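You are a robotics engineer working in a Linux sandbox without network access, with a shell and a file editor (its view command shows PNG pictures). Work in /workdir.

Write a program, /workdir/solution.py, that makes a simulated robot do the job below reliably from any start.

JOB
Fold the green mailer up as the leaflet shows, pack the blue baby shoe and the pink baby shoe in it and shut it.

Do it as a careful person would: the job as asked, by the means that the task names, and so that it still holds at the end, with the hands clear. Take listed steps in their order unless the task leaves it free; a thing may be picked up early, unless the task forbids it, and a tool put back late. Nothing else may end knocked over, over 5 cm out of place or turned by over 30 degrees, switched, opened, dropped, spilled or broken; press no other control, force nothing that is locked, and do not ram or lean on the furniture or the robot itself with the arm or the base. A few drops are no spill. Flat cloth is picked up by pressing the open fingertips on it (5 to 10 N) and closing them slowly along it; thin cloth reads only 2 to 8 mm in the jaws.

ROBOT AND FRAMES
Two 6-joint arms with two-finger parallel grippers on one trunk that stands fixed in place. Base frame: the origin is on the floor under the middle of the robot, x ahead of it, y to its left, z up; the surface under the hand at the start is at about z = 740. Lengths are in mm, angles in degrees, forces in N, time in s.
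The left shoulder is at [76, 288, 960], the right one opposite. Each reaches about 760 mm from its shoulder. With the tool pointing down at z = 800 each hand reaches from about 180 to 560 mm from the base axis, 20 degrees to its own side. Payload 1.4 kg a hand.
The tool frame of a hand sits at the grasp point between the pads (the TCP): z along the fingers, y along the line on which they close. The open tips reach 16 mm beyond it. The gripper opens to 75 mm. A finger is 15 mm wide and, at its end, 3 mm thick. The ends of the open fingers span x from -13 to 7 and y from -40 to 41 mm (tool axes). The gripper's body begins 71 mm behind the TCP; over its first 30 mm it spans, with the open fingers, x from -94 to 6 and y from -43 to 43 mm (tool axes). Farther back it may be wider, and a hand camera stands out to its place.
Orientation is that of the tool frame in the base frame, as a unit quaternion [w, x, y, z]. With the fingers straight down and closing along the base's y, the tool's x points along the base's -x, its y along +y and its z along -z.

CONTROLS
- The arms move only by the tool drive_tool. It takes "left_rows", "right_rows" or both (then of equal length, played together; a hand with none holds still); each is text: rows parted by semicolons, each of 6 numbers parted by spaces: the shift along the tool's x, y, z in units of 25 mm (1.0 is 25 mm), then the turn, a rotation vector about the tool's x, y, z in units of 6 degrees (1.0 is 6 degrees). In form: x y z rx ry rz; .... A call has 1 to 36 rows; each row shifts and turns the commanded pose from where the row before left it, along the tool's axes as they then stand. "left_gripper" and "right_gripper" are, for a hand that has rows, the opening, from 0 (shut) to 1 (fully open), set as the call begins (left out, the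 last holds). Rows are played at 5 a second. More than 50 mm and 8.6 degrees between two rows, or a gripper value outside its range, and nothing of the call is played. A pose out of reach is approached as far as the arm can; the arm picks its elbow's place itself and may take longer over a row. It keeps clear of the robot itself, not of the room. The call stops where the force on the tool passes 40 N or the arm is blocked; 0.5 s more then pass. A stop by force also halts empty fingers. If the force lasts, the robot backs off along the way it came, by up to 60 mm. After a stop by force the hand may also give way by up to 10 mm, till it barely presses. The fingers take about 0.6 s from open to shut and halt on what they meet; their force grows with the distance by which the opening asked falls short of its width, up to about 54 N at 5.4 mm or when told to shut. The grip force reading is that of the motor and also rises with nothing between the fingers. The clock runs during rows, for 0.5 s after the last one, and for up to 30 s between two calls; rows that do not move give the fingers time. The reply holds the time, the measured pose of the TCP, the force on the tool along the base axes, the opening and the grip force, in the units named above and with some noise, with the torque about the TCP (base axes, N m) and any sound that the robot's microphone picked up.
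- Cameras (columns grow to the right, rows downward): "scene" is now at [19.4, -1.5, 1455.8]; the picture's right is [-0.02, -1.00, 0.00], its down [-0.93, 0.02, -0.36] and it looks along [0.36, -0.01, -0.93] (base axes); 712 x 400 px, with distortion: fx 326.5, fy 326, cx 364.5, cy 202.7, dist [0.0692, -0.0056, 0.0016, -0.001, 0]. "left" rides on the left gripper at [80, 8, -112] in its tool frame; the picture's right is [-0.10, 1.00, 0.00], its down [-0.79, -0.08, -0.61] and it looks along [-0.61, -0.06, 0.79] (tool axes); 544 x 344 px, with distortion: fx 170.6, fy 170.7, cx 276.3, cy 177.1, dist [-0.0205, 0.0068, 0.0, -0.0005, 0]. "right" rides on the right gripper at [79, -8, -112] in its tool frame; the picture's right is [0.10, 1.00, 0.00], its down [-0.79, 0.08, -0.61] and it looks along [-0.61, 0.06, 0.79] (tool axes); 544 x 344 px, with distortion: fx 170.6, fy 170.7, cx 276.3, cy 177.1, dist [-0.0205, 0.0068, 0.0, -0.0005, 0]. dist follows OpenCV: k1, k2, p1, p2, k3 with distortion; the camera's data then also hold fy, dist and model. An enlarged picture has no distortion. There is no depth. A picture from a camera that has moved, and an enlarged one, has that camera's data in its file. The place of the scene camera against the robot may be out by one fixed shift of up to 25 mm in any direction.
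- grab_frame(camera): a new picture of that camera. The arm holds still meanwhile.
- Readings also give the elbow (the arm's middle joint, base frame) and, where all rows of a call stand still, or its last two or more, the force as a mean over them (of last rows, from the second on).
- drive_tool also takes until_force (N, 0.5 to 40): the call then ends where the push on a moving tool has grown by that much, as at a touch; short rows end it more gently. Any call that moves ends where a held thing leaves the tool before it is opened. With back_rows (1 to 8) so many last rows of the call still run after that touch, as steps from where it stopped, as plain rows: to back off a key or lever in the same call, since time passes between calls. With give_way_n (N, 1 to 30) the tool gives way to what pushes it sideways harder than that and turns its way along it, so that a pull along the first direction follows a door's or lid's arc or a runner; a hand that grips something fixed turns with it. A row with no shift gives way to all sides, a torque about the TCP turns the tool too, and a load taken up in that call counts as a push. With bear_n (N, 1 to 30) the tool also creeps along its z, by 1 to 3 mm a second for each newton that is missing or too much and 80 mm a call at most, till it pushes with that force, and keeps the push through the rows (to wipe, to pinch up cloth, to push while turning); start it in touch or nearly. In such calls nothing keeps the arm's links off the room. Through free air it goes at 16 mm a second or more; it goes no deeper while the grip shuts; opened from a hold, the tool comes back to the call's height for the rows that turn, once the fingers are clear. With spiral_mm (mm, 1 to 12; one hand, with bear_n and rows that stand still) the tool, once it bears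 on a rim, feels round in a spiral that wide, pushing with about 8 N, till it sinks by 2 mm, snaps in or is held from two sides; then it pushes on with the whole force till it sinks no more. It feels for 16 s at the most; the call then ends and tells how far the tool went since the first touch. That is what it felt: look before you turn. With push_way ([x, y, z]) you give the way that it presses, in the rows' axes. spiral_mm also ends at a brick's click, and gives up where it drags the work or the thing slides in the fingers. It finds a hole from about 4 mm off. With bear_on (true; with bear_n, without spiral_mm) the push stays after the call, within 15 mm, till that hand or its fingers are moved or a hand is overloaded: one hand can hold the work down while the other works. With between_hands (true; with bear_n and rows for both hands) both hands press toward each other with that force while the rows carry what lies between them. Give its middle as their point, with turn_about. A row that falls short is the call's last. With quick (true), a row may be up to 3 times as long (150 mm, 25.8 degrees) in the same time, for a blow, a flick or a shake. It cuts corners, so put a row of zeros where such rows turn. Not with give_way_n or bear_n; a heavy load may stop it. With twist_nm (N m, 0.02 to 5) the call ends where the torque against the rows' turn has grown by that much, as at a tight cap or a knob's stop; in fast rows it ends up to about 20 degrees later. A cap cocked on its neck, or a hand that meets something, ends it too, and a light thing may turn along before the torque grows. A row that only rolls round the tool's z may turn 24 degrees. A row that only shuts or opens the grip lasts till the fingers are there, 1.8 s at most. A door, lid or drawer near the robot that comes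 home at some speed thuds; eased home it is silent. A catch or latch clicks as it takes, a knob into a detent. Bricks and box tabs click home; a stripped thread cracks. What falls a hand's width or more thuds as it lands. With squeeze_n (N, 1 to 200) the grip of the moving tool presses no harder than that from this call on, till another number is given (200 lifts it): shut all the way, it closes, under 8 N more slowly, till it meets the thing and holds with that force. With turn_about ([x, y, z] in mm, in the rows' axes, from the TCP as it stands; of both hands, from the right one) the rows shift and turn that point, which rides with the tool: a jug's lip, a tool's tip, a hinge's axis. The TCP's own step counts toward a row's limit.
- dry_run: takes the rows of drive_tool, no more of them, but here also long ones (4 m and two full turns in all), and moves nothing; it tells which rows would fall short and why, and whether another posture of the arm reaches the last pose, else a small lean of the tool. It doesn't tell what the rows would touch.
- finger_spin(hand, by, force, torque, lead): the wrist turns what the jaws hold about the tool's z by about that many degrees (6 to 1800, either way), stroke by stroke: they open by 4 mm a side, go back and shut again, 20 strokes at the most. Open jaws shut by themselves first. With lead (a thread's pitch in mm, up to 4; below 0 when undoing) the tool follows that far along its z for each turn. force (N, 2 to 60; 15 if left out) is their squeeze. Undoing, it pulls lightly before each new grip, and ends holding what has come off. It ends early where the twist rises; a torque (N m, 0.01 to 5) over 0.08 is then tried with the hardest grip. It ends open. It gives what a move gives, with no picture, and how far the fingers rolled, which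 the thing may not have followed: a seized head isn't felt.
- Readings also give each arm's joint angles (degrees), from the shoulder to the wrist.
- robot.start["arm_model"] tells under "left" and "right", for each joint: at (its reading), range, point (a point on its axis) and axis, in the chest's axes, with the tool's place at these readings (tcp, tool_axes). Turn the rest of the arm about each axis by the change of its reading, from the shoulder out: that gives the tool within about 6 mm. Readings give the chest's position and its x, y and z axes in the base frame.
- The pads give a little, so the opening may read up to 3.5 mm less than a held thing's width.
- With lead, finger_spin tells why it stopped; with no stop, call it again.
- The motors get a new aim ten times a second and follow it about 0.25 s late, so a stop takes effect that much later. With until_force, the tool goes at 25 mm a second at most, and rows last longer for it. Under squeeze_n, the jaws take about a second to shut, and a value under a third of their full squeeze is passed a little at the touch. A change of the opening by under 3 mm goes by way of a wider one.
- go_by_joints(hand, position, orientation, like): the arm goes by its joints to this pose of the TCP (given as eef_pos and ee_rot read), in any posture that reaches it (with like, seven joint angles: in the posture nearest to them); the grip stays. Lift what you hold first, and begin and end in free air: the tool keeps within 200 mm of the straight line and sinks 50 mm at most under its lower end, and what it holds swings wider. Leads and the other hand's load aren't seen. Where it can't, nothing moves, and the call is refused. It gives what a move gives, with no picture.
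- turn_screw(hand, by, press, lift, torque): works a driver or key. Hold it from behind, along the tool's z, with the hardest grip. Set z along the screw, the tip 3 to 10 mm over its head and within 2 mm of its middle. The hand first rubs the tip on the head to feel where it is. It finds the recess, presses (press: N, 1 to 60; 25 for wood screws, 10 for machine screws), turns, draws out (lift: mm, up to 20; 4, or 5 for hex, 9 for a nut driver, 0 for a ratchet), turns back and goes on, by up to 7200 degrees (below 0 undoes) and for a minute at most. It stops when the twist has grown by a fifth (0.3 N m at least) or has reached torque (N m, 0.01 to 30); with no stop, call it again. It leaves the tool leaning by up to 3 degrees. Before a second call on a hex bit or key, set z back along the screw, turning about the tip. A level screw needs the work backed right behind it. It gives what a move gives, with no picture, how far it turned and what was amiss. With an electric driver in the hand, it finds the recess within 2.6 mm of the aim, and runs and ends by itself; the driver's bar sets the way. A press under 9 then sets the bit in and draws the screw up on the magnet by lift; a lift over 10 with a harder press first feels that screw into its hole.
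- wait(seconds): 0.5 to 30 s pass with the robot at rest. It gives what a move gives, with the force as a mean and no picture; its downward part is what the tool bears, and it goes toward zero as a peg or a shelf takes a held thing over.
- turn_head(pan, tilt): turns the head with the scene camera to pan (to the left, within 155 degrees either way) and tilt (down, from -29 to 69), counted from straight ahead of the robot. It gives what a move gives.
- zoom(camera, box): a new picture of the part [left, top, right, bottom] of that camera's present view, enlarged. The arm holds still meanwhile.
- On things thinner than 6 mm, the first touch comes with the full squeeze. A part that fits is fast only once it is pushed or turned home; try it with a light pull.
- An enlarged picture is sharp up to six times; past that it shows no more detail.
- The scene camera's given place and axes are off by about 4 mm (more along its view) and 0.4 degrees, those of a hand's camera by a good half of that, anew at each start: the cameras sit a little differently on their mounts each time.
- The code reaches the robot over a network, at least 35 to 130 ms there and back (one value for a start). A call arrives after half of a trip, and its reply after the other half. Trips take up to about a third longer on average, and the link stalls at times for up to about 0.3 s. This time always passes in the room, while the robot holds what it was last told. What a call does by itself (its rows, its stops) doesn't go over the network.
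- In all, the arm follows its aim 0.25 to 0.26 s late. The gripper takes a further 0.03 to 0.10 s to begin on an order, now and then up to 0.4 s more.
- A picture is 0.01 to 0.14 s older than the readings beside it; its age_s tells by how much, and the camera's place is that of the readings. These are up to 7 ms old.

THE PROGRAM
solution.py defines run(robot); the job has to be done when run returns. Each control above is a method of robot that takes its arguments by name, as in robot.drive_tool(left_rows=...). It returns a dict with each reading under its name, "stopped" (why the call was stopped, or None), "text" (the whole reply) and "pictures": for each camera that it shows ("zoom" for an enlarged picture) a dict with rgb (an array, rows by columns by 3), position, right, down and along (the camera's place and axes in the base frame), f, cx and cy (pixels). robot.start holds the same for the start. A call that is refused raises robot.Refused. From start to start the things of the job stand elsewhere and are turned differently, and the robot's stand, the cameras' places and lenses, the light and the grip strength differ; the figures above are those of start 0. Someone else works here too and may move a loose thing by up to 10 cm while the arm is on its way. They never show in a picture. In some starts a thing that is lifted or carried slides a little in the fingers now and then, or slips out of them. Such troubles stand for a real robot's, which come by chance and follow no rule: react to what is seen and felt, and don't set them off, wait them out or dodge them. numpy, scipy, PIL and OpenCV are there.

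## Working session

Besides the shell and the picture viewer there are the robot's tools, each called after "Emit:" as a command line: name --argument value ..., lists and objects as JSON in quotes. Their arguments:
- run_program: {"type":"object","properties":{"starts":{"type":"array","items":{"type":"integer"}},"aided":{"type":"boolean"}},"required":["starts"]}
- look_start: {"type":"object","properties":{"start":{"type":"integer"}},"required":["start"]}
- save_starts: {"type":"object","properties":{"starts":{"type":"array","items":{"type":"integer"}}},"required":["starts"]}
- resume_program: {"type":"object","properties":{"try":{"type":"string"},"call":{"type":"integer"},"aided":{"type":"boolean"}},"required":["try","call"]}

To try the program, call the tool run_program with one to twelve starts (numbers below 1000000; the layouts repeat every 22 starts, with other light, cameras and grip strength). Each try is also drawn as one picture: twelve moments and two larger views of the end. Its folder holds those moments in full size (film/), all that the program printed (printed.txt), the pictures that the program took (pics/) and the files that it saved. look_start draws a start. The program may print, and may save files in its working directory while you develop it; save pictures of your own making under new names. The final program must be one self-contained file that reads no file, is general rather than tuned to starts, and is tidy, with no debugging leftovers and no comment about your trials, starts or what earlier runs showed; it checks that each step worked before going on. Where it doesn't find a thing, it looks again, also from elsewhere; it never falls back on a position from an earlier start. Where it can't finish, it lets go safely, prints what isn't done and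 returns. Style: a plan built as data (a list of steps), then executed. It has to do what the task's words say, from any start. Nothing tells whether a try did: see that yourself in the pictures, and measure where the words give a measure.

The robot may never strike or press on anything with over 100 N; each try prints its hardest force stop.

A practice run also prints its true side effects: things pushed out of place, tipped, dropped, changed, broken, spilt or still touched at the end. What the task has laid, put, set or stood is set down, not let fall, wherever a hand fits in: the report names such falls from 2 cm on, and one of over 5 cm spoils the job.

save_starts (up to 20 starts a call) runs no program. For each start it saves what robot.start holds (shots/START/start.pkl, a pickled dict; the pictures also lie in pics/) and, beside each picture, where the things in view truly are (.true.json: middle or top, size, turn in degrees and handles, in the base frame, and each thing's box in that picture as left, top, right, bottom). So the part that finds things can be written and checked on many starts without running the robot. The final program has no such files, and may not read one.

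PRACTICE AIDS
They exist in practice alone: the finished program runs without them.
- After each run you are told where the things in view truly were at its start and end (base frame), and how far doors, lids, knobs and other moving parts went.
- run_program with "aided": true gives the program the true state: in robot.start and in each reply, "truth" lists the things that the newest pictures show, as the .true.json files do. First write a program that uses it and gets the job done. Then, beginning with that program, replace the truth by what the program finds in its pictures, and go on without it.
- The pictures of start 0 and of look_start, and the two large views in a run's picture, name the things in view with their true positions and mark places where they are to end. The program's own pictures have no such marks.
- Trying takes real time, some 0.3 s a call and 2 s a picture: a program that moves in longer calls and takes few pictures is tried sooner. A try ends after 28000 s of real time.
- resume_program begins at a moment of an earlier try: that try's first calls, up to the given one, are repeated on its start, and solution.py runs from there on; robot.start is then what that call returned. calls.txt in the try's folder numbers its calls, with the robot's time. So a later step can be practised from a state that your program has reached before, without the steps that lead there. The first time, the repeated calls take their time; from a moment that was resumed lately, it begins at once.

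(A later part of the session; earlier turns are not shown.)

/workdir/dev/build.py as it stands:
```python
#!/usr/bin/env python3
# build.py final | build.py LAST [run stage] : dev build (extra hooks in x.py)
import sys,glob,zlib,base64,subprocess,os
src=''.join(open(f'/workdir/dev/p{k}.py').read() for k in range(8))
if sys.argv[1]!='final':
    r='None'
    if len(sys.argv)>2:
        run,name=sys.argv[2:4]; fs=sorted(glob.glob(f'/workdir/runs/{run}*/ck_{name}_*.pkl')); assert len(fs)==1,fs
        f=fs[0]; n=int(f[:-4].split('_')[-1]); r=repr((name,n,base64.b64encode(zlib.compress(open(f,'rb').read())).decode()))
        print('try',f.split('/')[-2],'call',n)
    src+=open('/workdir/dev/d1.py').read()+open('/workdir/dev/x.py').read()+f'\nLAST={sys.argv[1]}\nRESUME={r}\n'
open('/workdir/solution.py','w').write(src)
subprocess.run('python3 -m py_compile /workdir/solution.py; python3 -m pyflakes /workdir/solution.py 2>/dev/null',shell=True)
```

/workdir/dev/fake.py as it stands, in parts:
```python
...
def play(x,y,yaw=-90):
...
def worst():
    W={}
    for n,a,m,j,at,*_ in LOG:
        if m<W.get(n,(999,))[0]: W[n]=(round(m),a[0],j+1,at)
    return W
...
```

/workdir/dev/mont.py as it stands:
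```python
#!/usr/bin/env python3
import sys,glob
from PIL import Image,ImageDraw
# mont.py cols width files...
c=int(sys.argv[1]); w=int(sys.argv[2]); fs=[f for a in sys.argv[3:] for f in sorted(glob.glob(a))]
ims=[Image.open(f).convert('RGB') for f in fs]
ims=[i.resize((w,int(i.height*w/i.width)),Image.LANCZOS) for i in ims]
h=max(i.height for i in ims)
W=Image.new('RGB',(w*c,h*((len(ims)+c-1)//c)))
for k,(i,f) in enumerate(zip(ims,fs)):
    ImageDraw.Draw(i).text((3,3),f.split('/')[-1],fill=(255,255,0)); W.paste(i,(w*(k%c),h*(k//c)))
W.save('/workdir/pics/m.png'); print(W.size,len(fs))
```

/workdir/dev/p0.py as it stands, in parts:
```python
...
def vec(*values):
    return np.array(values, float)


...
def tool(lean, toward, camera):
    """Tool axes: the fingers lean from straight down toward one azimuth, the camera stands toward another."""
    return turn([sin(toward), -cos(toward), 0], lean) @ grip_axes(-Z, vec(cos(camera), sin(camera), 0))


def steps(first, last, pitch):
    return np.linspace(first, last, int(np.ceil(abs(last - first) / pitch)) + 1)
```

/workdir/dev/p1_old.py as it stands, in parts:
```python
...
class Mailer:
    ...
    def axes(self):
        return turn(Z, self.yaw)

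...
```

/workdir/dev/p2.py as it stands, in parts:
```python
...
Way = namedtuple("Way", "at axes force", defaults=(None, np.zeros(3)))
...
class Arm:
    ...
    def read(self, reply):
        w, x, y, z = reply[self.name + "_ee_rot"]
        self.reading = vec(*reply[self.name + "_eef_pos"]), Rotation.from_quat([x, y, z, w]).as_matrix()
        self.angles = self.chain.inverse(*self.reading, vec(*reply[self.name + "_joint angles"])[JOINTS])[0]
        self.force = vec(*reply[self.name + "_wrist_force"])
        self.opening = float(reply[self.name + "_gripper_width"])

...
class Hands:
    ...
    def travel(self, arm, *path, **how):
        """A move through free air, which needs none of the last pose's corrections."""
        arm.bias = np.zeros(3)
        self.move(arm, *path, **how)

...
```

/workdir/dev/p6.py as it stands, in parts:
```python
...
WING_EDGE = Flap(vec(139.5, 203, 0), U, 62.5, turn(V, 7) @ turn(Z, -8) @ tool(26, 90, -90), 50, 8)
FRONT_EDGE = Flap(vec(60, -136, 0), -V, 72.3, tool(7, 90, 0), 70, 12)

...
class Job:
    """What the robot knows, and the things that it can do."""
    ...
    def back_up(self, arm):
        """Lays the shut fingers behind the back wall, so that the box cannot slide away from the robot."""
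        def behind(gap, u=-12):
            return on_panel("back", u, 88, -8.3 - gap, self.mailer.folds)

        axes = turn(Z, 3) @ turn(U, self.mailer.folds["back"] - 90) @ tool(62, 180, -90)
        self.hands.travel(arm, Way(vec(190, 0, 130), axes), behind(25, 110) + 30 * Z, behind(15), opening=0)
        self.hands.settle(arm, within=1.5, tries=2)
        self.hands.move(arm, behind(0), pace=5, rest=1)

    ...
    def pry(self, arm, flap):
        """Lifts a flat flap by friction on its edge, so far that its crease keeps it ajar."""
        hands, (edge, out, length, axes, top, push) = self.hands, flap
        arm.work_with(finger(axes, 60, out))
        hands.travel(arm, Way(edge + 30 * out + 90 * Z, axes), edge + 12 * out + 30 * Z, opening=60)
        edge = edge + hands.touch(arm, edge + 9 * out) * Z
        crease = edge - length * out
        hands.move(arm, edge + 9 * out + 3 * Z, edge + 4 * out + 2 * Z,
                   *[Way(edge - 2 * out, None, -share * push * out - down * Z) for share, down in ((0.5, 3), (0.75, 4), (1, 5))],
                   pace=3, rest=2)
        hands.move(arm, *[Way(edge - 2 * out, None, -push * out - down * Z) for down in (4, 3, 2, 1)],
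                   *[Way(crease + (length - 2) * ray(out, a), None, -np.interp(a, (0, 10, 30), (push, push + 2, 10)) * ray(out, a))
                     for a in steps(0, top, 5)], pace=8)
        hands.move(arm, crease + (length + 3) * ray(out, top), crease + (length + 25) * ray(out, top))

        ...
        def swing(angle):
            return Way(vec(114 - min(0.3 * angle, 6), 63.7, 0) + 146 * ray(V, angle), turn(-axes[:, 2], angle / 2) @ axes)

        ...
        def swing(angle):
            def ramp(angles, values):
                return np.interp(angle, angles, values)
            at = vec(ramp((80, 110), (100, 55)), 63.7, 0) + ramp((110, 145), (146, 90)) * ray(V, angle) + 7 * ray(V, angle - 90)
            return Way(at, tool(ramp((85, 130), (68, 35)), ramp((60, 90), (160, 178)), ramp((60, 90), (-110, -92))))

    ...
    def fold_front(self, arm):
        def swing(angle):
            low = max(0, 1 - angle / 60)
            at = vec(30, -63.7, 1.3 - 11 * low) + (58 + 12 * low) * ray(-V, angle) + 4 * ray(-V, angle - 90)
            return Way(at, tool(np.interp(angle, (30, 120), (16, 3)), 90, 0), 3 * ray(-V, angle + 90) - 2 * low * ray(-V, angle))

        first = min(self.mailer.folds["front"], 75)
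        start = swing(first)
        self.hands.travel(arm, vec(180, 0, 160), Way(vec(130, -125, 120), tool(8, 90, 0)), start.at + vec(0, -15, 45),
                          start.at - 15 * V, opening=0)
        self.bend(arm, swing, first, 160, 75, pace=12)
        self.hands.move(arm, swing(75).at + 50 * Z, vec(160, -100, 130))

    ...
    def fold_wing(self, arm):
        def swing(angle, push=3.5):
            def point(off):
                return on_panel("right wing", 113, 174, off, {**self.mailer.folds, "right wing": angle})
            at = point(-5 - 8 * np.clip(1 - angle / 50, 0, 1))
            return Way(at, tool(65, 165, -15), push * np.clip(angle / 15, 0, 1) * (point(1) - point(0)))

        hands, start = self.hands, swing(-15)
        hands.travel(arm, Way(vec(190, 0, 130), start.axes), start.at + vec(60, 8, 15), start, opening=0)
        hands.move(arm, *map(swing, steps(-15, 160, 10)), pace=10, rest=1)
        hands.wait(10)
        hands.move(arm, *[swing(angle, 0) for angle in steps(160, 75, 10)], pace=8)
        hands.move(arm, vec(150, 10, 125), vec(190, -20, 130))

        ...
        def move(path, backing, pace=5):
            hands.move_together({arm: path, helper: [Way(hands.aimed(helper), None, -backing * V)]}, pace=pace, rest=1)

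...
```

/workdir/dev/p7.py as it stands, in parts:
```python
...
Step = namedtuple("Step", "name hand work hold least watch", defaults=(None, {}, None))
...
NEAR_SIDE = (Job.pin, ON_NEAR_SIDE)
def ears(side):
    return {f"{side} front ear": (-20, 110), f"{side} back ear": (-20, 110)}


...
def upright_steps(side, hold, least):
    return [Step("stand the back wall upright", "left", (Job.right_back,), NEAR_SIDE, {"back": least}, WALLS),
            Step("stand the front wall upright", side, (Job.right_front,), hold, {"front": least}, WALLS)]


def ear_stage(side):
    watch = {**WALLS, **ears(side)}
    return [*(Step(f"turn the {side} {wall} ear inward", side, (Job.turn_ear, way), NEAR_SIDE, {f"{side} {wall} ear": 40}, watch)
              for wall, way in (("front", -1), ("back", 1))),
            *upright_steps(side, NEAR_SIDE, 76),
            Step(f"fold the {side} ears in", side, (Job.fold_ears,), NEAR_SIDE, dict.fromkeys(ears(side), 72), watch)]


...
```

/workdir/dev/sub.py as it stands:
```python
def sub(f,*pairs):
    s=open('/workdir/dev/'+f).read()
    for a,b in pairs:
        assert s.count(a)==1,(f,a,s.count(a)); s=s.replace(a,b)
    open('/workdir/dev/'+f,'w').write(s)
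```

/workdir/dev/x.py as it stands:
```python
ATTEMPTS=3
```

```bash
cd /workdir/dev; cat ld.py; cat fake.py | head -60; cat sub.py pic.py
```

```text
import pickle,sys,glob,io
for f in ('p0','p1','p2','p3','p4','p5','p6','p7'): exec(open(f'/workdir/dev/{f}.py').read())
np.set_printoptions(precision=1, suppress=True, linewidth=200)
class Up(pickle.Unpickler):
    def persistent_load(s,k): return None if k=='robot' else eval(k)
def load(run,n): return Up(open(glob.glob(f'/workdir/runs/{run}/ck_{n}_*.pkl')[0],'rb')).load()
import json
from PIL import Image
def shot(run,call):
    d=glob.glob(f'/workdir/runs/{run}')[0]
    z=sorted(glob.glob(d+'/pics/*zoom.png')); zc=[int(l.split()[0]) for l in open(d+'/calls.txt') if l.split()[-1]=='zoom']
    M=dict(zip(zc[::-1],z[::-1])); f=M[call]; j=json.load(open(f[:-3]+'json')); j['rgb']=np.array(Image.open(f).convert('RGB')); return j
def draw(pic,m,name='/workdir/pics/m.png',k=2):
    im=cv2.resize(pic.rgb.astype(np.uint8),None,fx=k,fy=k,interpolation=cv2.INTER_CUBIC)
    r=m.edges(pic.eye)
    for p in pic.project(m.place(r.panel,r.at)): cv2.circle(im,tuple(np.round((p+0.5)*k-0.5).astype(int)),1,(255,0,0),-1)
    if name: cv2.imwrite(name,im[:,:,::-1])
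    return im
# offline kinematic stand-in for the robot: runs the fold steps, records IK margins and hand poses
import pickle,sys,time
for f in ('p0','p1','p2','p3','p4','p5','p6','p7'): exec(open(f'/workdir/dev/{f}.py').read())
np.set_printoptions(precision=1, suppress=True, linewidth=200)
S=pickle.load(open('/workdir/shots/12/start.pkl','rb'))
AFTER={'right inner':15,'left inner':15,'left wing':15,'front':30}
class FakeHands(Hands):
    def drive(s,rows,extra):
        for a in s.both:
            if a.name+'_gripper' in extra: a.opening=max(extra[a.name+'_gripper']*75,40 if extra.get('squeeze_n')==20 else 0)
        for a in rows:
            a.angles=a.told_angles; a.reading=a.told; a.force=-a.aim.force+(5*Z if s.aimed(a)[2]<4 and not a.aim.force.any() else 0)
        if extra.get('pace')==4 or True: s.heard+='click'
    def wait(s,t): pass
LOG=[]; cur=[None]
def row_to(self,way):
    q,m=self.true_chain.inverse(way.at-way.axes@self.tip,way.axes,self.told_angles)
    if m>-90: self.told_angles=q
    self.told=self.chain.forward(self.told_angles)[:2]
    j=np.argmin(np.minimum(q-self.chain.limits[:,0],self.chain.limits[:,1]-q))
    LOG.append((cur[0],self.name,m,j,way.at-way.axes@self.tip,way.axes,self.opening,dict(cur[1].mailer.folds))); return np.zeros(6)
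Arm.row_to=row_to
class R: start=S
def play(x,y,yaw=-90):
    LOG.clear(); job=Job(R); job.hands=FakeHands(R); job.mailer=job.hands.frame=Mailer(x,y,yaw); cur[:]=['park',job]; job.park()
    job.look=lambda d=None: setattr(job.hands,'frame',job.mailer)
    for stage in PLAN[4:]:
        for step in stage:
            if not step.hold: continue
            cur[0]=step.name; arm=getattr(job.hands,step.hand)
            job.withdraw(arm); job.take_hold(job.hands.other(arm),step.hold); step.work[0](job,arm,*step.work[1:]); job.withdraw(arm)
            new={k:{10:15,9:15,20:30,25:35,70:87,40:58,72:87,76:80,84:88,78:90,75:91,30:50}[v] for k,v in step.least.items()}
            job.mailer=job.mailer.changed(folds=new)
    return job
def worst():
    W={}
    for n,a,m,j,at,*_ in LOG:
        if m<W.get(n,(999,))[0]: W[n]=(round(m),a[0],j+1,at)
    return W
if __name__=='__main__':
    t=time.time(); play(402,10); print(len(LOG),time.time()-t)
    for k,v in worst().items(): print('%-55s'%k,*v)
def sub(f,*pairs):
    s=open('/workdir/dev/'+f).read()
    for a,b in pairs:
        assert s.count(a)==1,(f,a,s.count(a)); s=s.replace(a,b)
    open('/workdir/dev/'+f,'w').write(s)
#!/usr/bin/env python3
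# pic.py RUN cols width call... : montage of the pictures taken at those calls
import sys,glob,subprocess
d=glob.glob(f'/workdir/runs/{sys.argv[1]}')[0]
calls=[int(l.split()[0]) for l in open(d+'/calls.txt') if l.split()[-1] in('zoom','grab_frame')]
fs=sorted(glob.glob(d+'/pics/*.png')); fs=[f for f in fs if not f.split('/')[-1].startswith('000')]
z=[f for f in fs if 'zoom' in f]; zc=[int(l.split()[0]) for l in open(d+'/calls.txt') if l.split()[-1]=='zoom']
M=dict(zip(zc[::-1],z[::-1]))
if __name__=='__main__': subprocess.run(['python3','/workdir/dev/mont.py',*sys.argv[2:4],*[M[min(M,key=lambda k:abs(k-int(c)))] for c in sys.argv[4:]]])
```

```bash
cd /workdir/dev; cat > /tmp/s1.py <<'EOF'
from sub import sub
sub('p6.py',('''        hands.move(arm, edge + 9 * out + 3 * Z, edge + 4 * out + 2 * Z,
                   *[Way(edge - 2 * out, None, -share * push * out - down * Z) for share, down in ((0.5, 3), (0.75, 4), (1, 5))],
                   pace=3, rest=2)
        hands.move(arm, *[Way(edge - 2 * out, None, -push * out - down * Z) for down in (4, 3, 2, 1)],
''','''        hands.move(arm, edge + 9 * out + 3 * Z, edge + 4 * out + 2 * Z, pace=3)
        down = 0
        for share in (0.3, 0.6, 1, 1):
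            down += 0.6 * (6 - arm.force[2])
            hands.move(arm, Way(edge - 2 * out, None, -share * push * out - down * Z), pace=3, rest=1)
        hands.move(arm, *[Way(edge - 2 * out, None, -push * out - (down - less * arm.force[2]) * Z) for less in (0.3, 0.6)],
'''),('tool(7, 90, 0), 70, 12)','tool(7, 90, 0), 70, 11)'))
sub('p7.py',('''    return [*(Step(f"turn the {side} {wall} ear inward", side, (Job.turn_ear, way), NEAR_SIDE, {f"{side} {wall} ear": 40}, watch)
              for wall, way in (("front", -1), ("back", 1))),
            *upright_steps(side, NEAR_SIDE, 76),
            Step(f"fold the {side} ears in", side, (Job.fold_ears,), NEAR_SIDE, dict.fromkeys(ears(side), 72), watch)]
''','''    turns = [Step(f"turn the {side} {wall} ear inward", side, (Job.turn_ear, way), NEAR_SIDE, {f"{side} {wall} ear": 40}, watch)
             for wall, way in (("front", -1), ("back", 1))]
    fold = Step(f"fold the {side} ears in", side, (Job.fold_ears,), NEAR_SIDE, dict.fromkeys(ears(side), 72), watch)
    return [step for work in (*turns, fold) for step in (*upright_steps(side, NEAR_SIDE, 78), work)]
'''))
EOF
python3 /tmp/s1.py 2>&1 || PYTHONPATH=/workdir/dev python3 /tmp/s1.py; echo "ATTEMPTS=2" > x.py; ./build.py None 070_start17 12; tail -12 /workdir/runs/070_start17/log.txt | cut -c1-200
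```

```text
Traceback (most recent call last):
  File "/tmp/s1.py", line 1, in <module>
    from sub import sub
ModuleNotFoundError: No module named 'sub'
try 070_start17 call 263
  FAILED turn the right back ear inward :: it measures right back ear -9 degrees [] [280 642s] 406,21,269 d(5,10,0) bac=47/46
    [280]  l aim [147.7  -0.    3.2] err [ 5.  -4.1 -5.5] F [ 1.1  2.  20.9] w0
    [280]  r aim [230.3 -20.6 125. ] err [-2.3  1.7  0. ] F [ 1.2  2.3 -1.2] w0
    peek  [281 642s] 406,21,269 d(5,10,0)
  FAILED turn the right back ear inward :: it measures right back ear -7 degrees [] [300 697s] 406,21,269 d(4,10,0) bac=38/38 RBear=-7/-10
    [300]  l aim [148.2   0.4   3.2] err [ 4.5 -5.3 -6.9] F [ 0.2  1.8 23.5] w0
    [300]  r aim [229.9 -20.5 125. ] err [-3.2  1.1  0.2] F [ 0.3  1.6 -1.5] w0
    peek  [301 697s] 406,21,269 d(4,10,0)
  FAILED turn the right back ear inward :: it measures right back ear -5 degrees [] [320 751s] 406,21,269 d(4,10,-1) tilt1
    [320]  l aim [148.3   0.3   3.2] err [ 5.3 -4.5 -6.7] F [ 0.9  1.1 24.4] w0
    [320]  r aim [229.8 -20.6 125. ] err [-3.4  0.7  0.9] F [ 0.6  2.7 -0.9] w0
    peek  [321 751s] 406,21,269 d(4,10,-1) tilt1
```

Emit:
resume_program --try "070_start17" --call 263 --aided true

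```text
start 17: the program ran to its end; ended at 766 s after 66 calls; force stops 0; side effects: none; picture: runs/071_start17/film.png
truly, at the start (base frame, mm): green mailer middle [486.0, 44.0, 741.0], turned 129.0 degrees; blue baby shoe middle [528.0, 386.0, 768.0], turned -147.0 degrees; green mailer inside top [483.0, 41.0, 743.0], turned 129.0 degrees; pink baby shoe middle [592.0, -239.0, 768.0], turned 32.0 degrees; yellow duster middle [455.0, -500.0, 757.0]; green mailer tuck flap middle [257.0, -141.0, 741.0], turned to -0.0 degrees (shut 90.0, open 0.0); green mailer left lid wing middle [397.0, -163.0, 741.0], turned to 0.0 degrees (shut 90.0, open 0.0); green mailer right inner wall middle [358.0, 203.0, 741.0], turned to 0.0 degrees (shut 90.0, open 0.0); green mailer right wall top middle [383.0, 172.0, 741.0], turned to 0.0 degrees (shut 90.0, open 0.0); green mailer lid middle [331.0, -82.0, 741.0], turned to -0.0 degrees (shut 90.0, open 0.0); green mailer left back ear middle [481.0, -107.0, 741.0], turned to 0.0 degrees (shut 90.0, open 0.0); green mailer right outer wall middle [408.0, 141.0, 741.0], turned to 0.0 degrees (shut 90.0, open 0.0)
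truly, at the end (base frame, mm): green mailer middle [402.0, 11.0, 741.0], turned -91.0 degrees; blue baby shoe middle [477.0, 384.0, 768.0], turned -180.0 degrees; green mailer inside top [406.0, 10.0, 743.0], turned -91.0 degrees; pink baby shoe middle [482.0, -343.0, 768.0], turned -1.0 degrees; yellow duster middle [455.0, -500.0, 757.0]; green mailer left inner wall middle [405.0, 213.0, 751.0], turned to 13.8 degrees (shut 90.0, open 0.0); green mailer right inner wall middle [398.0, -192.0, 751.0], turned to 14.8 degrees (shut 90.0, open 0.0); green mailer left wall top middle [405.0, 175.0, 742.0], turned to 1.2 degrees (shut 90.0, open 0.0); green mailer right wall top middle [399.0, -154.0, 742.0], turned to 0.8 degrees (shut 90.0, open 0.0); green mailer left outer wall middle [404.0, 136.0, 741.0], turned to -0.0 degrees (shut 90.0, open 0.0); green mailer left front ear middle [367.0, 97.0, 778.0], turned to 88.4 degrees (shut 90.0, open 0.0); green mailer left lid wing middle [487.0, 112.0, 876.0], turned to 19.5 degrees (shut 90.0, open 0.0); green mailer right front ear middle [358.0, -91.0, 778.0], turned to 52.5 degrees (shut 90.0, open 0.0); green mailer left back ear middle [483.0, 122.0, 774.0], turned to -15.7 degrees (shut 90.0, open 0.0); green mailer right outer wall middle [400.0, -114.0, 741.0], turned to -0.0 degrees (shut 90.0, open 0.0); green mailer right lid wing middle [492.0, -96.0, 874.0], turned to 0.1 degrees (shut 90.0, open 0.0)
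truly, parts that move: green mailer tuck flap turns from 90 (shut) to 0 (open) degrees: -0 at the start, -0 to 0.3 on the way, 0.2 at the end; green mailer left lid wing turns from 90 (shut) to 0 (open) degrees: 0 at the start, 0 to 39.7 on the way, 19.5 at the end; green mailer right inner wall turns from 90 (shut) to 0 (open) degrees: 0 at the start, -0.1 to 39.6 on the way, 14.8 at the end; green mailer right wall top turns from 90 (shut) to 0 (open) degrees: 0 at the start, -0.1 to 12.1 on the way, 0.8 at the end; green mailer lid turns from 90 (shut) to 0 (open) degrees: -0 at the start, -0.1 to 14.4 on the way, 0.3 at the end; green mailer left back ear turns from 90 (shut) to 0 (open) degrees: 0 at the start, -36.9 to 0.2 on the way, -15.7 at the end; green mailer right outer wall turns from 90 (shut) to 0 (open) degrees: 0 at the start, -0.9 to 0.9 on the way, -0 at the end; green mailer right front ear turns from 90 (shut) to 0 (open) degrees: -0 at the start, -25.6 to 99 on the way, 52.5 at the end
Trouble in the step 'turn the right back ear inward': it measures right back ear -18 degrees.
Trouble in the step 'turn the right back ear inward': it measures right back ear -20 degrees.
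gave up at 12
```

```bash
cd /workdir/runs; cat 071_start17/log.txt | cut -c1-220; echo; sed -n '/fold the back/,/right front ear/p' 070_start17/log.txt | cut -c1-220
```

```text
stand the back wall upright [268 595s] 407,20,269 d(4,10,0) bac=86/86 LFear=88/88 LBear=81/81 Lwin=20/20
turn the right front ear inward [281 628s] 407,20,269 d(4,10,0) fro=87/88 RFear=59/53 LBear=81/-16
  FAILED turn the right back ear inward :: it measures right back ear -18 degrees [] [286 650s] 407,20,269 d(4,10,-0) bac=78/77 RBear=-18/-11
    [286]  l aim [147.8   0.4   3.2] err [ 5.2 -5.7 -6.4] F [ 1.8  1.5 24.3] w0
    [286]  r aim [230.3 -18.5 125. ] err [-1.4  1.   0.1] F [ 0.3  1.6 -0.7] w0
    peek  [287 650s] 407,20,269 d(4,10,-0)
stand the back wall upright [306 701s] 407,20,269 d(4,10,-0) bac=86/86 RFear=53/53 RBear=-18/-18
  FAILED turn the right back ear inward :: it measures right back ear -20 degrees [] [318 733s] 406,20,269 d(4,9,-0) bac=78/78
    [318]  l aim [148.    0.3   3.2] err [ 4.3 -4.1 -5.6] F [ 0.2  2.9 21.2] w0
    [318]  r aim [230.3 -19.  125. ] err [-2.1  0.5  0.5] F [ 1.1  2.1 -0.5] w0
    peek  [319 733s] 406,20,269 d(4,9,-0)

fold the back wall up [238 467s] 405,20,269 d(4,10,-1) bac=86/86 RBear=-10/-10 LBear=-11/0 Lwin=20/19
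fold the front wall up [245 505s] 406,20,269 d(5,9,0) fro=87/88 RFear=-8/-14 LFear=-13/-14
turn the left front ear inward [250 526s] 406,20,269 d(5,9,0) fro=85/85 LFear=53/52
turn the left back ear inward [255 549s] 405,20,269 d(4,9,0) bac=83/82 LBear=52/0
fold the left ears in [263 585s] 405,21,269 d(4,10,-0) fro=82/80 bac=69/68 LFear=88/51 LBear=81/0 Lwin=24/19
turn the right front ear inward [275 619s] 406,21,269 d(5,10,-0) fro=90/89 RFear=59/53 LFear=88/88 LBear=81/80
```

View /workdir/runs/071_start17/film.png

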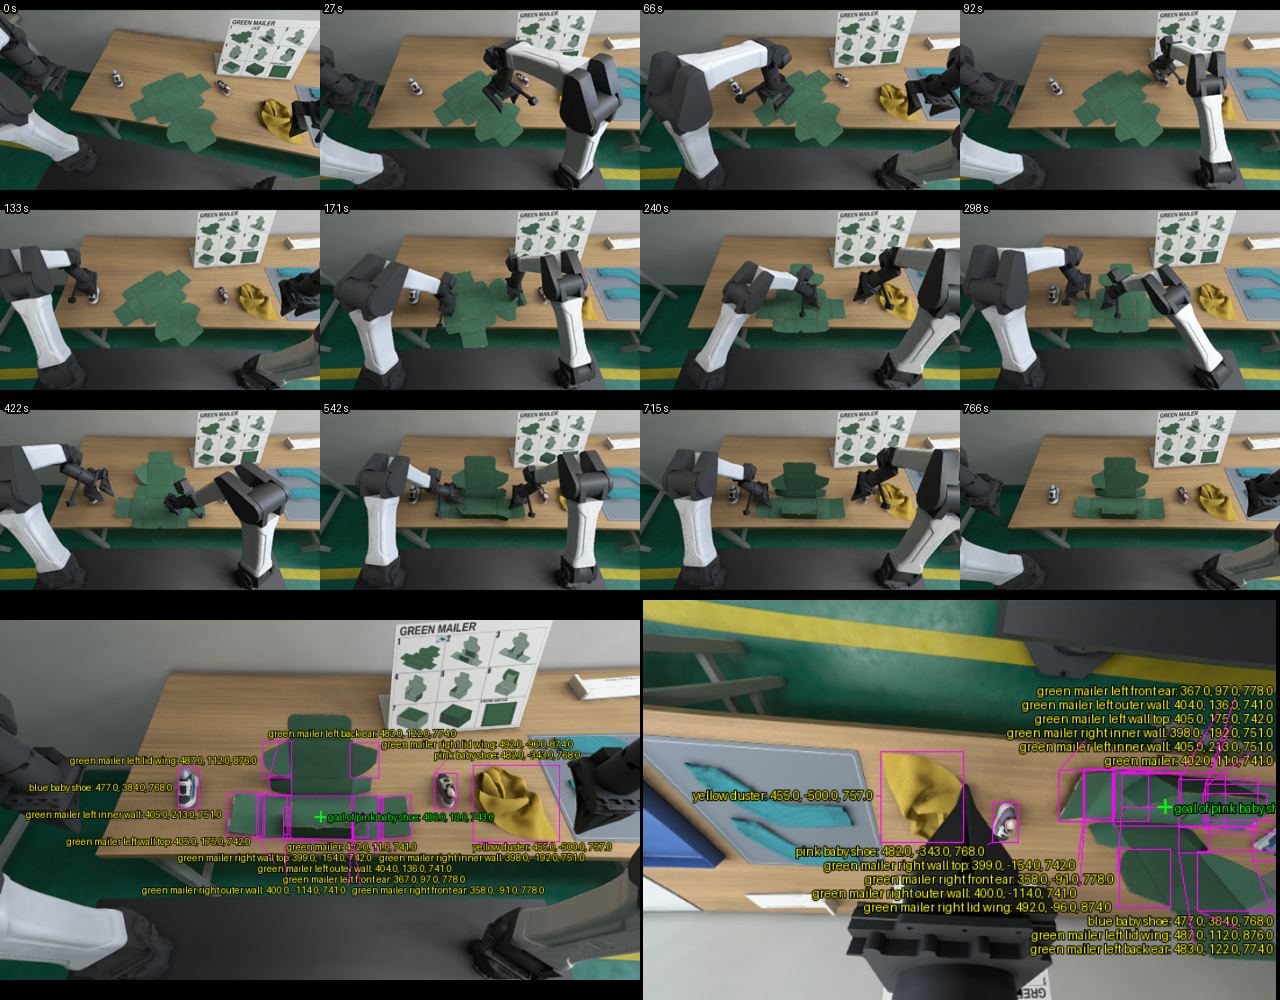

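```bash
cd /workdir/runs; grep -E "turn_ear" 071_start17/trace.txt | awk -F'|' '{print $1 "|" $3}' | cut -c1-150; grep -E "turn_ear" 070_start17/trace.txt | head -6| awk -F'|' '{print $1 "|" $2}' | cut -c1-150; cd ../dev; ./pic.py 071_start17 2 640 286 318
```

```text
277 616.5 turn_ear | r [118.7 -95.8  16. ] e[3.  -13.    1.2] F[7.5 -2.9  6.5] w0 q[7  37 136  -4  36  16]  
278 622.0 turn_ear | r [74.7 -19.7  16. ] e[1.5 -4.8  1.3] F[1.7 0.3 2.2] w0 q[13  46 116  -1  37  25]  
279 625.6 turn_ear | r [185. -40.  70.] e[1.4 -1.1 -3.6] F[-0.1 -0.1 -1.6] w0 q[-6  36 115  33  36  -4]  
282 638.5 turn_ear | r [116.9  97.7  16. ] e[4.4 0.7 1.1] F[3.2 -1.1  2.5] w0 q[4  51 106 -13  45  45]  
283 644.0 turn_ear | r [74.7 19.7 16. ] e[-0.4 -4.9  0.8] F[-0.8 -1.4 -0.7] w0 q[12  49 109  -1  38  29]  
284 647.6 turn_ear | r [185.  40.  70.] e[2.3 -0.  -4.8] F[-0.3  0.6 -1.9] w0 q[-5  43 103  27  36  11]  
314 721.4 turn_ear | r [112.5 101.6  16. ] e[2.4 -4.   1.3] F[0.9 -2.3  3.4] w0 q[5  51 106 -13  45  46]  
315 727.0 turn_ear | r [74.7 19.7 16. ] e[0.  -4.8  0.8] F[0.7  1.  -0.2] w0 q[12  49 109  -1  38  30]  
316 730.6 turn_ear | r [185.  40.  70.] e[1.7 -0.7 -5.3] F[-1.  -0.  -2.3] w0 q[-5  42 103  26  36  11]  
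246 515.4 turn_ear | l [115.9 -98.7  16. ] e[4.4 -6.4 -1.7] F[6.5 -2.2  5.2] w0 q[3  37 135   3  37   8] 
247 520.9 turn_ear | l [74.7 -19.7  16. ] e[1.9 -1.4 -0.1] F[1.6 1.  1.5] w0 q[9  45 116   3  37  19] 
248 524.6 turn_ear | l [185. -40.  70.] e[0.9  1.7 -2.8] F[-0.  -0.1 -1. ] w0 q[-9  38 112  40  37 -11] 
251 538.0 turn_ear | l [116.8  97.8  16. ] e[2.7 -6.2 -0.1] F[-0.  -2.9  1.9] w0 q[2  51 106  -9  43  40] 
252 543.5 turn_ear | l [74.7 19.7 16. ] e[2.6 -3.6 -2.8] F[0.9  2.3 -2.2] w0 q[9  49 108   4  38  24] 
253 547.1 turn_ear | l [185.  40.  70.] e[3.5  2.2 -5. ] F[-0.2  0.3 -1.4] w0 q[-8 44 99 33 37  5] 
(1280, 357) 2
```

View /workdir/pics/m.png

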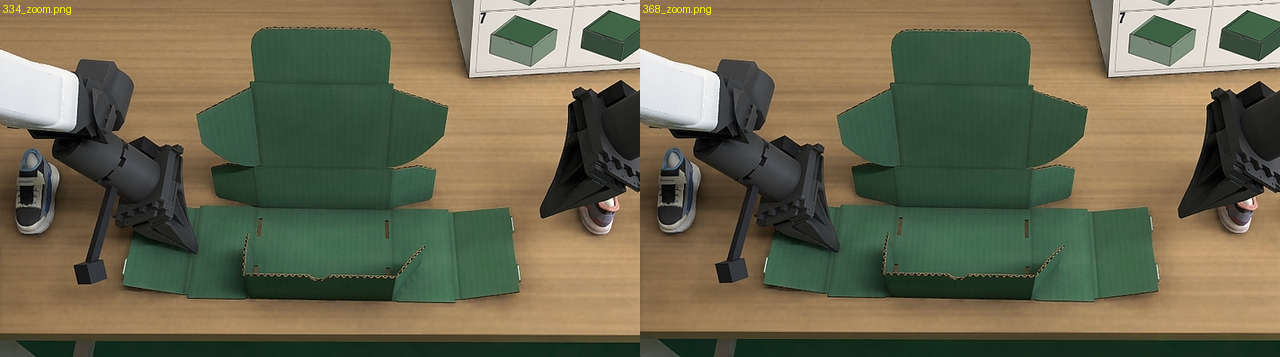

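```bash
cd /workdir/dev; cat > s1.py <<'EOF'
from sub import sub
sub('p6.py',('''        start = swing(first)
        self.hands.travel(arm, *[Way(start.at - back * start.axes[:, 2], start.axes) for back in (80, 40, 0)], opening=0)
        self.hands.move(arm, *map(swing, steps(first, 108, 10)), pace=12, rest=8)
''','''        start = swing(first)
        outward = 0.75 * max(way, 0) * V - start.axes[:, 2]
        self.hands.travel(arm, *[Way(start.at + back * outward, start.axes) for back in (80, 40)], opening=0)
        self.hands.move(arm, *map(swing, steps(first, 108, 10)), pace=12, rest=8)
'''))
EOF
python3 s1.py; echo "ATTEMPTS=2" > x.py; cat > t18.py <<'EOF'
exec(open('fake.py').read().split("if __name__")[0])
for x,y in ((377,85),(402,10)):
    play(x,y); print(x,y)
    for k,v in worst().items():
        if v[0]<14: print('%-55s'%k,*v)
EOF
python3 t18.py; ./build.py None
```

```text
377 85
park                                                    6 l 4 [ 312.5  119.3 1001.6]
fold the back wall up                                   8 l 4 [469.9 279.6 888.6]
turn the left front ear inward                          11 l 4 [333.3 347.3 864.2]
fold the left wing                                      7 l 6 [353.1 289.4 875.9]
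fold the tuck                                           3 l 4 [377.  289.1 877.5]
shut the lid                                            3 l 4 [377.  289.1 877.5]
402 10
park                                                    6 l 4 [ 312.5  119.3 1001.6]
```

```bash
cd /workdir/dev; cat > s1.py <<'EOF'
from sub import sub
sub('p6.py',('Way(vec(190, 0, 130), axes), behind','Way(vec(180, 50, 105), axes), behind'),
 ('Way(vec(190, 0, 130), start.axes), start.at + vec(60, 8, 15)','Way(vec(195, 30, 125), start.axes), start.at + vec(60, 8, 15)'))
EOF
python3 s1.py; python3 t18.py; ./build.py None
```

```text
377 85
park                                                    6 l 4 [ 312.5  119.3 1001.6]
fold the back wall up                                   8 l 4 [469.9 279.6 888.6]
turn the left front ear inward                          11 l 4 [333.3 347.3 864.2]
fold the left wing                                      7 l 6 [353.1 289.4 875.9]
fold the tuck                                           2 l 4 [427.  279.1 852.5]
shut the lid                                            2 l 4 [427.  279.1 852.5]
402 10
park                                                    6 l 4 [ 312.5  119.3 1001.6]
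```

Emit:
run_program --starts '[3,9,14,17]' --aided true

```text
start 3: the program ran to its end; ended at 451 s after 260 calls; force stops 0; side effects: none; picture: runs/072_start3/film.png
truly, at the start (base frame, mm): green mailer middle [488.0, -71.0, 741.0], turned 53.0 degrees; blue baby shoe middle [442.0, 264.0, 768.0], turned -112.0 degrees; green mailer inside top [484.0, -68.0, 743.0], turned 53.0 degrees; pink baby shoe middle [348.0, -352.0, 768.0], turned -164.0 degrees; green mailer lid middle [328.0, 49.0, 741.0], turned to -0.0 degrees (shut 90.0, open 0.0); green mailer tuck flap middle [252.0, 106.0, 741.0], turned to -0.0 degrees (shut 90.0, open 0.0); green mailer right lid wing middle [390.0, 133.0, 741.0], turned to 0.0 degrees (shut 90.0, open 0.0); green mailer back wall middle [407.0, -10.0, 741.0], turned to -0.0 degrees (shut 90.0, open 0.0); green mailer left lid wing middle [265.0, -35.0, 741.0], turned to 0.0 degrees (shut 90.0, open 0.0); green mailer right back ear middle [476.0, 80.0, 741.0], turned to 0.0 degrees (shut 90.0, open 0.0); green mailer left back ear middle [340.0, -102.0, 741.0], turned to 0.0 degrees (shut 90.0, open 0.0); green mailer left wall top middle [389.0, -203.0, 741.0], turned to 0.0 degrees (shut 90.0, open 0.0); green mailer left inner wall middle [365.0, -234.0, 741.0], turned to 0.0 degrees (shut 90.0, open 0.0); green mailer left outer wall middle [413.0, -171.0, 741.0], turned to 0.0 degrees (shut 90.0, open 0.0); green mailer right outer wall middle [562.0, 30.0, 741.0], turned to 0.0 degrees (shut 90.0, open 0.0); green mailer left front ear middle [499.0, -221.0, 741.0], turned to -0.0 degrees (shut 90.0, open 0.0)
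truly, at the end (base frame, mm): green mailer middle [397.0, 14.0, 741.0], turned -90.0 degrees; blue baby shoe middle [460.0, 368.0, 768.0], turned -179.0 degrees; green mailer inside top [401.0, 14.0, 743.0], turned -90.0 degrees; pink baby shoe middle [351.0, -381.0, 768.0], turned -179.0 degrees; yellow duster middle [405.0, -650.0, 757.0]; green mailer left inner wall middle [399.0, 217.0, 752.0], turned to 16.2 degrees (shut 90.0, open 0.0); green mailer right inner wall middle [395.0, -189.0, 749.0], turned to 12.2 degrees (shut 90.0, open 0.0); green mailer left wall top middle [399.0, 179.0, 742.0], turned to -0.1 degrees (shut 90.0, open 0.0); green mailer left front ear middle [299.0, 129.0, 743.0], turned to 0.2 degrees (shut 90.0, open 0.0); green mailer right wall top middle [396.0, -151.0, 742.0], turned to -0.1 degrees (shut 90.0, open 0.0); green mailer left outer wall middle [398.0, 139.0, 742.0], turned to 0.0 degrees (shut 90.0, open 0.0); green mailer right front ear middle [297.0, -99.0, 743.0], turned to 0.0 degrees (shut 90.0, open 0.0); green mailer right outer wall middle [396.0, -111.0, 742.0], turned to 0.0 degrees (shut 90.0, open 0.0)
truly, parts that move: green mailer lid turns from 90 (shut) to 0 (open) degrees: -0 at the start, -0.1 to -0 on the way, -0 at the end; green mailer tuck flap turns from 90 (shut) to 0 (open) degrees: -0 at the start, -0 to 0.2 on the way, 0.2 at the end; green mailer right lid wing turns from 90 (shut) to 0 (open) degrees: 0 at the start, 0 to 0.2 on the way, 0.2 at the end; green mailer back wall turns from 90 (shut) to 0 (open) degrees: -0 at the start, -0.1 to -0 on the way, 0 at the end; green mailer left lid wing turns from 90 (shut) to 0 (open) degrees: 0 at the start, 0 to 36.9 on the way, 13.9 at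 the end; green mailer right back ear turns from 90 (shut) to 0 (open) degrees: 0 at the start, 0 to 0.3 on the way, 0.2 at the end; green mailer left back ear turns from 90 (shut) to 0 (open) degrees: 0 at the start, -0.1 to 0.2 on the way, 0.1 at the end; green mailer left wall top turns from 90 (shut) to 0 (open) degrees: 0 at the start, -0.1 to 11.8 on the way, -0.1 at the end
Trouble in the step 'lift the edge of the front flap': it measures front 1 degrees.
Trouble in the step 'lift the edge of the front flap': it measures front 3 degrees.
gave up at 7

start 9: the program ran to its end; ended at 371 s after 216 calls; force stops 0; side effects: none; picture: runs/072_start9/film.png
truly, at the start (base frame, mm): green mailer middle [436.0, 136.0, 741.0], turned -122.0 degrees; blue baby shoe middle [297.0, 466.0, 768.0], turned -146.0 degrees; green mailer inside top [440.0, 134.0, 743.0], turned -122.0 degrees; pink baby shoe middle [372.0, -291.0, 768.0], turned 63.0 degrees; yellow duster middle [305.0, -550.0, 757.0]; green mailer front wall middle [351.0, 189.0, 741.0], turned to 0.0 degrees (shut 90.0, open 0.0); green mailer left front ear middle [412.0, 285.0, 741.0], turned to -0.0 degrees (shut 90.0, open 0.0); green mailer right front ear middle [292.0, 91.0, 741.0], turned to -0.0 degrees (shut 90.0, open 0.0); green mailer left outer wall middle [502.0, 243.0, 741.0], turned to 0.0 degrees (shut 90.0, open 0.0); green mailer left wall top middle [523.0, 277.0, 741.0], turned to 0.0 degrees (shut 90.0, open 0.0); green mailer right outer wall middle [371.0, 30.0, 741.0], turned to 0.0 degrees (shut 90.0, open 0.0); green mailer left inner wall middle [543.0, 310.0, 741.0], turned to 0.0 degrees (shut 90.0, open 0.0); green mailer right wall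 top middle [350.0, -4.0, 741.0], turned to 0.0 degrees (shut 90.0, open 0.0); green mailer back wall middle [522.0, 84.0, 741.0], turned to -0.0 degrees (shut 90.0, open 0.0); leaflet middle [636.0, -323.0, 873.0], turned -71.0 degrees; green mailer left back ear middle [581.0, 181.0, 741.0], turned to 0.0 degrees (shut 90.0, open 0.0)
truly, at the end (base frame, mm): green mailer middle [378.0, 87.0, 741.0], turned -91.0 degrees; blue baby shoe middle [297.0, 466.0, 768.0], turned -146.0 degrees; green mailer inside top [382.0, 87.0, 743.0], turned -91.0 degrees; pink baby shoe middle [378.0, -308.0, 768.0], turned -1.0 degrees; yellow duster middle [305.0, -550.0, 757.0]; green mailer left inner wall middle [384.0, 290.0, 751.0], turned to 14.5 degrees (shut 90.0, open 0.0); green mailer left wall top middle [383.0, 251.0, 742.0], turned to -0.0 degrees (shut 90.0, open 0.0); green mailer left front ear middle [282.0, 203.0, 742.0], turned to 0.3 degrees (shut 90.0, open 0.0); green mailer left outer wall middle [382.0, 212.0, 742.0], turned to 0.0 degrees (shut 90.0, open 0.0); leaflet middle [636.0, -323.0, 873.0], turned -71.0 degrees; green mailer left back ear middle [480.0, 198.0, 742.0], turned to 0.1 degrees (shut 90.0, open 0.0); green mailer right inner wall middle [373.0, -116.0, 751.0], turned to 15.2 degrees (shut 90.0, open 0.0); green mailer front wall middle [278.0, 89.0, 742.0], turned to 0.3 degrees (shut 90.0, open 0.0); green mailer right wall top middle [374.0, -78.0, 742.0], turned to -0.1 degrees (shut 90.0, open 0.0)
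truly, parts that move: green mailer front wall turns from 90 (shut) to 0 (open) degrees: 0 at the start, 0 to 0.3 on the way, 0.3 at the end; green mailer left front ear turns from 90 (shut) to 0 (open) degrees: -0 at the start, -0.1 to 0.3 on the way, 0.3 at the end; green mailer right front ear turns from 90 (shut) to 0 (open) degrees: -0 at the start, -0 to -0 on the way, 0 at the end; green mailer left outer wall turns from 90 (shut) to 0 (open) degrees: 0 at the start, 0 to 0 on the way, 0 at the end; green mailer left wall top turns from 90 (shut) to 0 (open) degrees: 0 at the start, -0.3 to 12.8 on the way, -0 at the end; green mailer right outer wall turns from 90 (shut) to 0 (open) degrees: 0 at the start, 0 to 0.1 on the way, 0 at the end; green mailer left inner wall turns from 90 (shut) to 0 (open) degrees: 0 at the start, 0 to 39.4 on the way, 14.5 at the end; green mailer right wall top turns from 90 (shut) to 0 (open) degrees: 0 at the start, -0.1 to 13.7 on the way, -0.1 at the end
Trouble in the step 'lift the edge of the front flap': it measures front 1 degrees.
Trouble in the step 'lift the edge of the front flap': it measures front 1 degrees.
gave up at 7

start 14: the program ran to its end; ended at 992 s after 465 calls; force stops 0; side effects: none; picture: runs/072_start14/film.png
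truly, at the start (base frame, mm): green mailer middle [502.0, -160.0, 741.0], turned 19.0 degrees; blue baby shoe middle [343.0, 278.0, 768.0], turned -44.0 degrees; green mailer inside top [500.0, -156.0, 743.0], turned 19.0 degrees; pink baby shoe middle [305.0, -538.0, 768.0], turned -23.0 degrees; yellow duster middle [355.0, -700.0, 757.0]; green mailer left lid wing middle [337.0, -6.0, 741.0], turned to 0.0 degrees (shut 90.0, open 0.0); green mailer left back ear middle [362.0, -104.0, 741.0], turned to 0.0 degrees (shut 90.0, open 0.0); green mailer lid middle [436.0, 28.0, 741.0], turned to -0.0 degrees (shut 90.0, open 0.0); green mailer tuck flap middle [405.0, 118.0, 741.0], turned to -0.0 degrees (shut 90.0, open 0.0); green mailer back wall middle [469.0, -65.0, 741.0], turned to -0.0 degrees (shut 90.0, open 0.0); green mailer left wall top middle [346.0, -214.0, 741.0], turned to 0.0 degrees (shut 90.0, open 0.0); green mailer left inner wall middle [309.0, -227.0, 741.0], turned to 0.0 degrees (shut 90.0, open 0.0); green mailer left outer wall middle [384.0, -201.0, 741.0], turned to 0.0 degrees (shut 90.0, open 0.0); green mailer right lid wing middle [535.0, 63.0, 741.0], turned to 0.0 degrees (shut 90.0, open 0.0); green mailer right back ear middle [577.0, -29.0, 741.0], turned to 0.0 degrees (shut 90.0, open 0.0); green mailer left front ear middle [427.0, -291.0, 741.0], turned to -0.0 degrees (shut 90.0, open 0.0)
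truly, at the end (base frame, mm): green mailer middle [259.0, -386.0, 802.0], turned -92.0 degrees; blue baby shoe middle [413.0, 1.0, 768.0], turned -89.0 degrees; green mailer inside top [262.0, -386.0, 799.0], turned -92.0 degrees; pink baby shoe middle [305.0, -538.0, 768.0], turned -23.0 degrees; green mailer front wall middle [273.0, -387.0, 877.0], turned to 84.8 degrees (shut 90.0, open 0.0); green mailer right wall top middle [327.0, -474.0, 825.0], turned to 75.8 degrees (shut 90.0, open 0.0); green mailer right inner wall middle [293.0, -469.0, 814.0], turned to 103.5 degrees (shut 90.0, open 0.0); green mailer right outer wall middle [291.0, -476.0, 813.0], turned to 89.8 degrees (shut 90.0, open 0.0); green mailer right back ear middle [305.0, -473.0, 777.0], turned to 89.9 degrees (shut 90.0, open 0.0); green mailer left front ear middle [286.0, -302.0, 850.0], turned to 89.6 degrees (shut 90.0, open 0.0); green mailer left inner wall middle [299.0, -306.0, 814.0], turned to 100.5 degrees (shut 90.0, open 0.0); green mailer left wall top middle [333.0, -304.0, 825.0], turned to 78.8 degrees (shut 90.0, open 0.0); green mailer left outer wall middle [298.0, -299.0, 813.0], turned to 89.7 degrees (shut 90.0, open 0.0); green mailer back wall middle [315.0, -388.0, 748.0], turned to 83.4 degrees (shut 90.0, open 0.0); green mailer right lid wing middle [408.0, -496.0, 770.0], turned to 0.0 degrees (shut 90.0, open 0.0); green mailer left back ear middle [311.0, -303.0, 777.0], turned to 89.9 degrees (shut 90.0, open 0.0)
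truly, parts that move: green mailer left lid wing turns from 90 (shut) to 0 (open) degrees: 0 at the start, 0 to 39.2 on the way, 16.7 at the end; green mailer left back ear turns from 90 (shut) to 0 (open) degrees: 0 at the start, -23.7 to 140.6 on the way, 89.9 at the end; green mailer lid turns from 90 (shut) to 0 (open) degrees: -0 at the start, -0 to 11.6 on the way, 1.7 at the end; green mailer tuck flap turns from 90 (shut) to 0 (open) degrees: -0 at the start, -0.1 to 1.6 on the way, 1.6 at the end; green mailer back wall turns from 90 (shut) to 0 (open) degrees: -0 at the start, -0.1 to 146.4 on the way, 83.4 at the end; green mailer left wall top turns from 90 (shut) to 0 (open) degrees: 0 at the start, -0.3 to 80.4 on the way, 78.8 at the end; green mailer left inner wall turns from 90 (shut) to 0 (open) degrees: 0 at the start, -0.1 to 137.4 on the way, 100.5 at the end; green mailer left outer wall turns from 90 (shut) to 0 (open) degrees: 0 at the start, -0.1 to 90.5 on the way, 89.7 at the end
Trouble in the step 'lift the edge of the front flap': it measures front 5 degrees.
Trouble in the step 'pack the blue shoe': the blue shoe does not show in the box.
Trouble in the step 'pack the blue shoe': the right hand cannot reach [441.  40. 773.].
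gave up at 15

start 17: the program ran to its end; ended at 864 s after 387 calls; force stops 0; side effects: shoe mailer front is still touched; picture: runs/072_start17/film.png
truly, at the start (base frame, mm): green mailer middle [486.0, 44.0, 741.0], turned 129.0 degrees; blue baby shoe middle [528.0, 386.0, 768.0], turned -147.0 degrees; green mailer inside top [483.0, 41.0, 743.0], turned 129.0 degrees; pink baby shoe middle [592.0, -239.0, 768.0], turned 32.0 degrees; yellow duster middle [455.0, -500.0, 757.0]; green mailer tuck flap middle [257.0, -141.0, 741.0], turned to -0.0 degrees (shut 90.0, open 0.0); green mailer left lid wing middle [397.0, -163.0, 741.0], turned to 0.0 degrees (shut 90.0, open 0.0); green mailer right inner wall middle [358.0, 203.0, 741.0], turned to 0.0 degrees (shut 90.0, open 0.0); green mailer right wall top middle [383.0, 172.0, 741.0], turned to 0.0 degrees (shut 90.0, open 0.0); green mailer lid middle [331.0, -82.0, 741.0], turned to -0.0 degrees (shut 90.0, open 0.0); green mailer left back ear middle [481.0, -107.0, 741.0], turned to 0.0 degrees (shut 90.0, open 0.0); green mailer right outer wall middle [408.0, 141.0, 741.0], turned to 0.0 degrees (shut 90.0, open 0.0)
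truly, at the end (base frame, mm): green mailer middle [220.0, -457.0, 805.0], turned -90.0 degrees; blue baby shoe middle [474.0, 384.0, 768.0], turned 180.0 degrees; green mailer inside top [224.0, -457.0, 805.0], turned -90.0 degrees; pink baby shoe middle [481.0, -341.0, 768.0], turned 0.0 degrees; green mailer right wall top middle [243.0, -492.0, 944.0], turned to 37.6 degrees (shut 90.0, open 0.0); green mailer right inner wall middle [248.0, -461.0, 924.0], turned to 73.7 degrees (shut 90.0, open 0.0); green mailer right lid wing middle [342.0, -445.0, 947.0], turned to -0.6 degrees (shut 90.0, open 0.0); green mailer right outer wall middle [231.0, -503.0, 909.0], turned to 53.5 degrees (shut 90.0, open 0.0); green mailer right back ear middle [270.0, -495.0, 887.0], turned to 83.8 degrees (shut 90.0, open 0.0); green mailer right front ear middle [200.0, -472.0, 901.0], turned to 88.8 degrees (shut 90.0, open 0.0); green mailer lid middle [342.0, -381.0, 864.0], turned to -1.6 degrees (shut 90.0, open 0.0); green mailer back wall middle [296.0, -450.0, 810.0], turned to 85.3 degrees (shut 90.0, open 0.0); green mailer front wall middle [173.0, -411.0, 840.0], turned to 88.6 degrees (shut 90.0, open 0.0); green mailer tuck flap middle [387.0, -314.0, 915.0], turned to 0.1 degrees (shut 90.0, open 0.0); green mailer left back ear middle [270.0, -386.0, 746.0], turned to 80.4 degrees (shut 90.0, open 0.0); green mailer left front ear middle [199.0, -362.0, 759.0], turned to 71.7 degrees (shut 90.0, open 0.0)
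truly, parts that move: green mailer tuck flap turns from 90 (shut) to 0 (open) degrees: -0 at the start, -0 to 0.3 on the way, 0.1 at the end; green mailer left lid wing turns from 90 (shut) to 0 (open) degrees: 0 at the start, 0 to 38.8 on the way, 18.1 at the end; green mailer right inner wall turns from 90 (shut) to 0 (open) degrees: 0 at the start, -0.1 to 125.4 on the way, 73.7 at the end; green mailer right wall top turns from 90 (shut) to 0 (open) degrees: 0 at the start, -0.1 to 71.5 on the way, 37.6 at the end; green mailer lid turns from 90 (shut) to 0 (open) degrees: -0 at the start, -1.9 to 13.2 on the way, -1.6 at the end; green mailer left back ear turns from 90 (shut) to 0 (open) degrees: 0 at the start, -22.5 to 139.3 on the way, 80.4 at the end; green mailer right outer wall turns from 90 (shut) to 0 (open) degrees: 0 at the start, -0.1 to 90.5 on the way, 53.5 at the end; green mailer right front ear turns from 90 (shut) to 0 (open) degrees: -0 at the start, -28 to 148.9 on the way, 88.8 at the end
Trouble in the step 'fold the right wall over the ears until it clicks': the right inner wall does not click home.
Trouble in the step 'stand the front wall upright': a move was cut short (right hand out of reach, approached as far as the arm can: row 9 (row 9: the arm would meet the robot's body; short by 28.0 mm and 4.0 degrees)).
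gave up at 13
```

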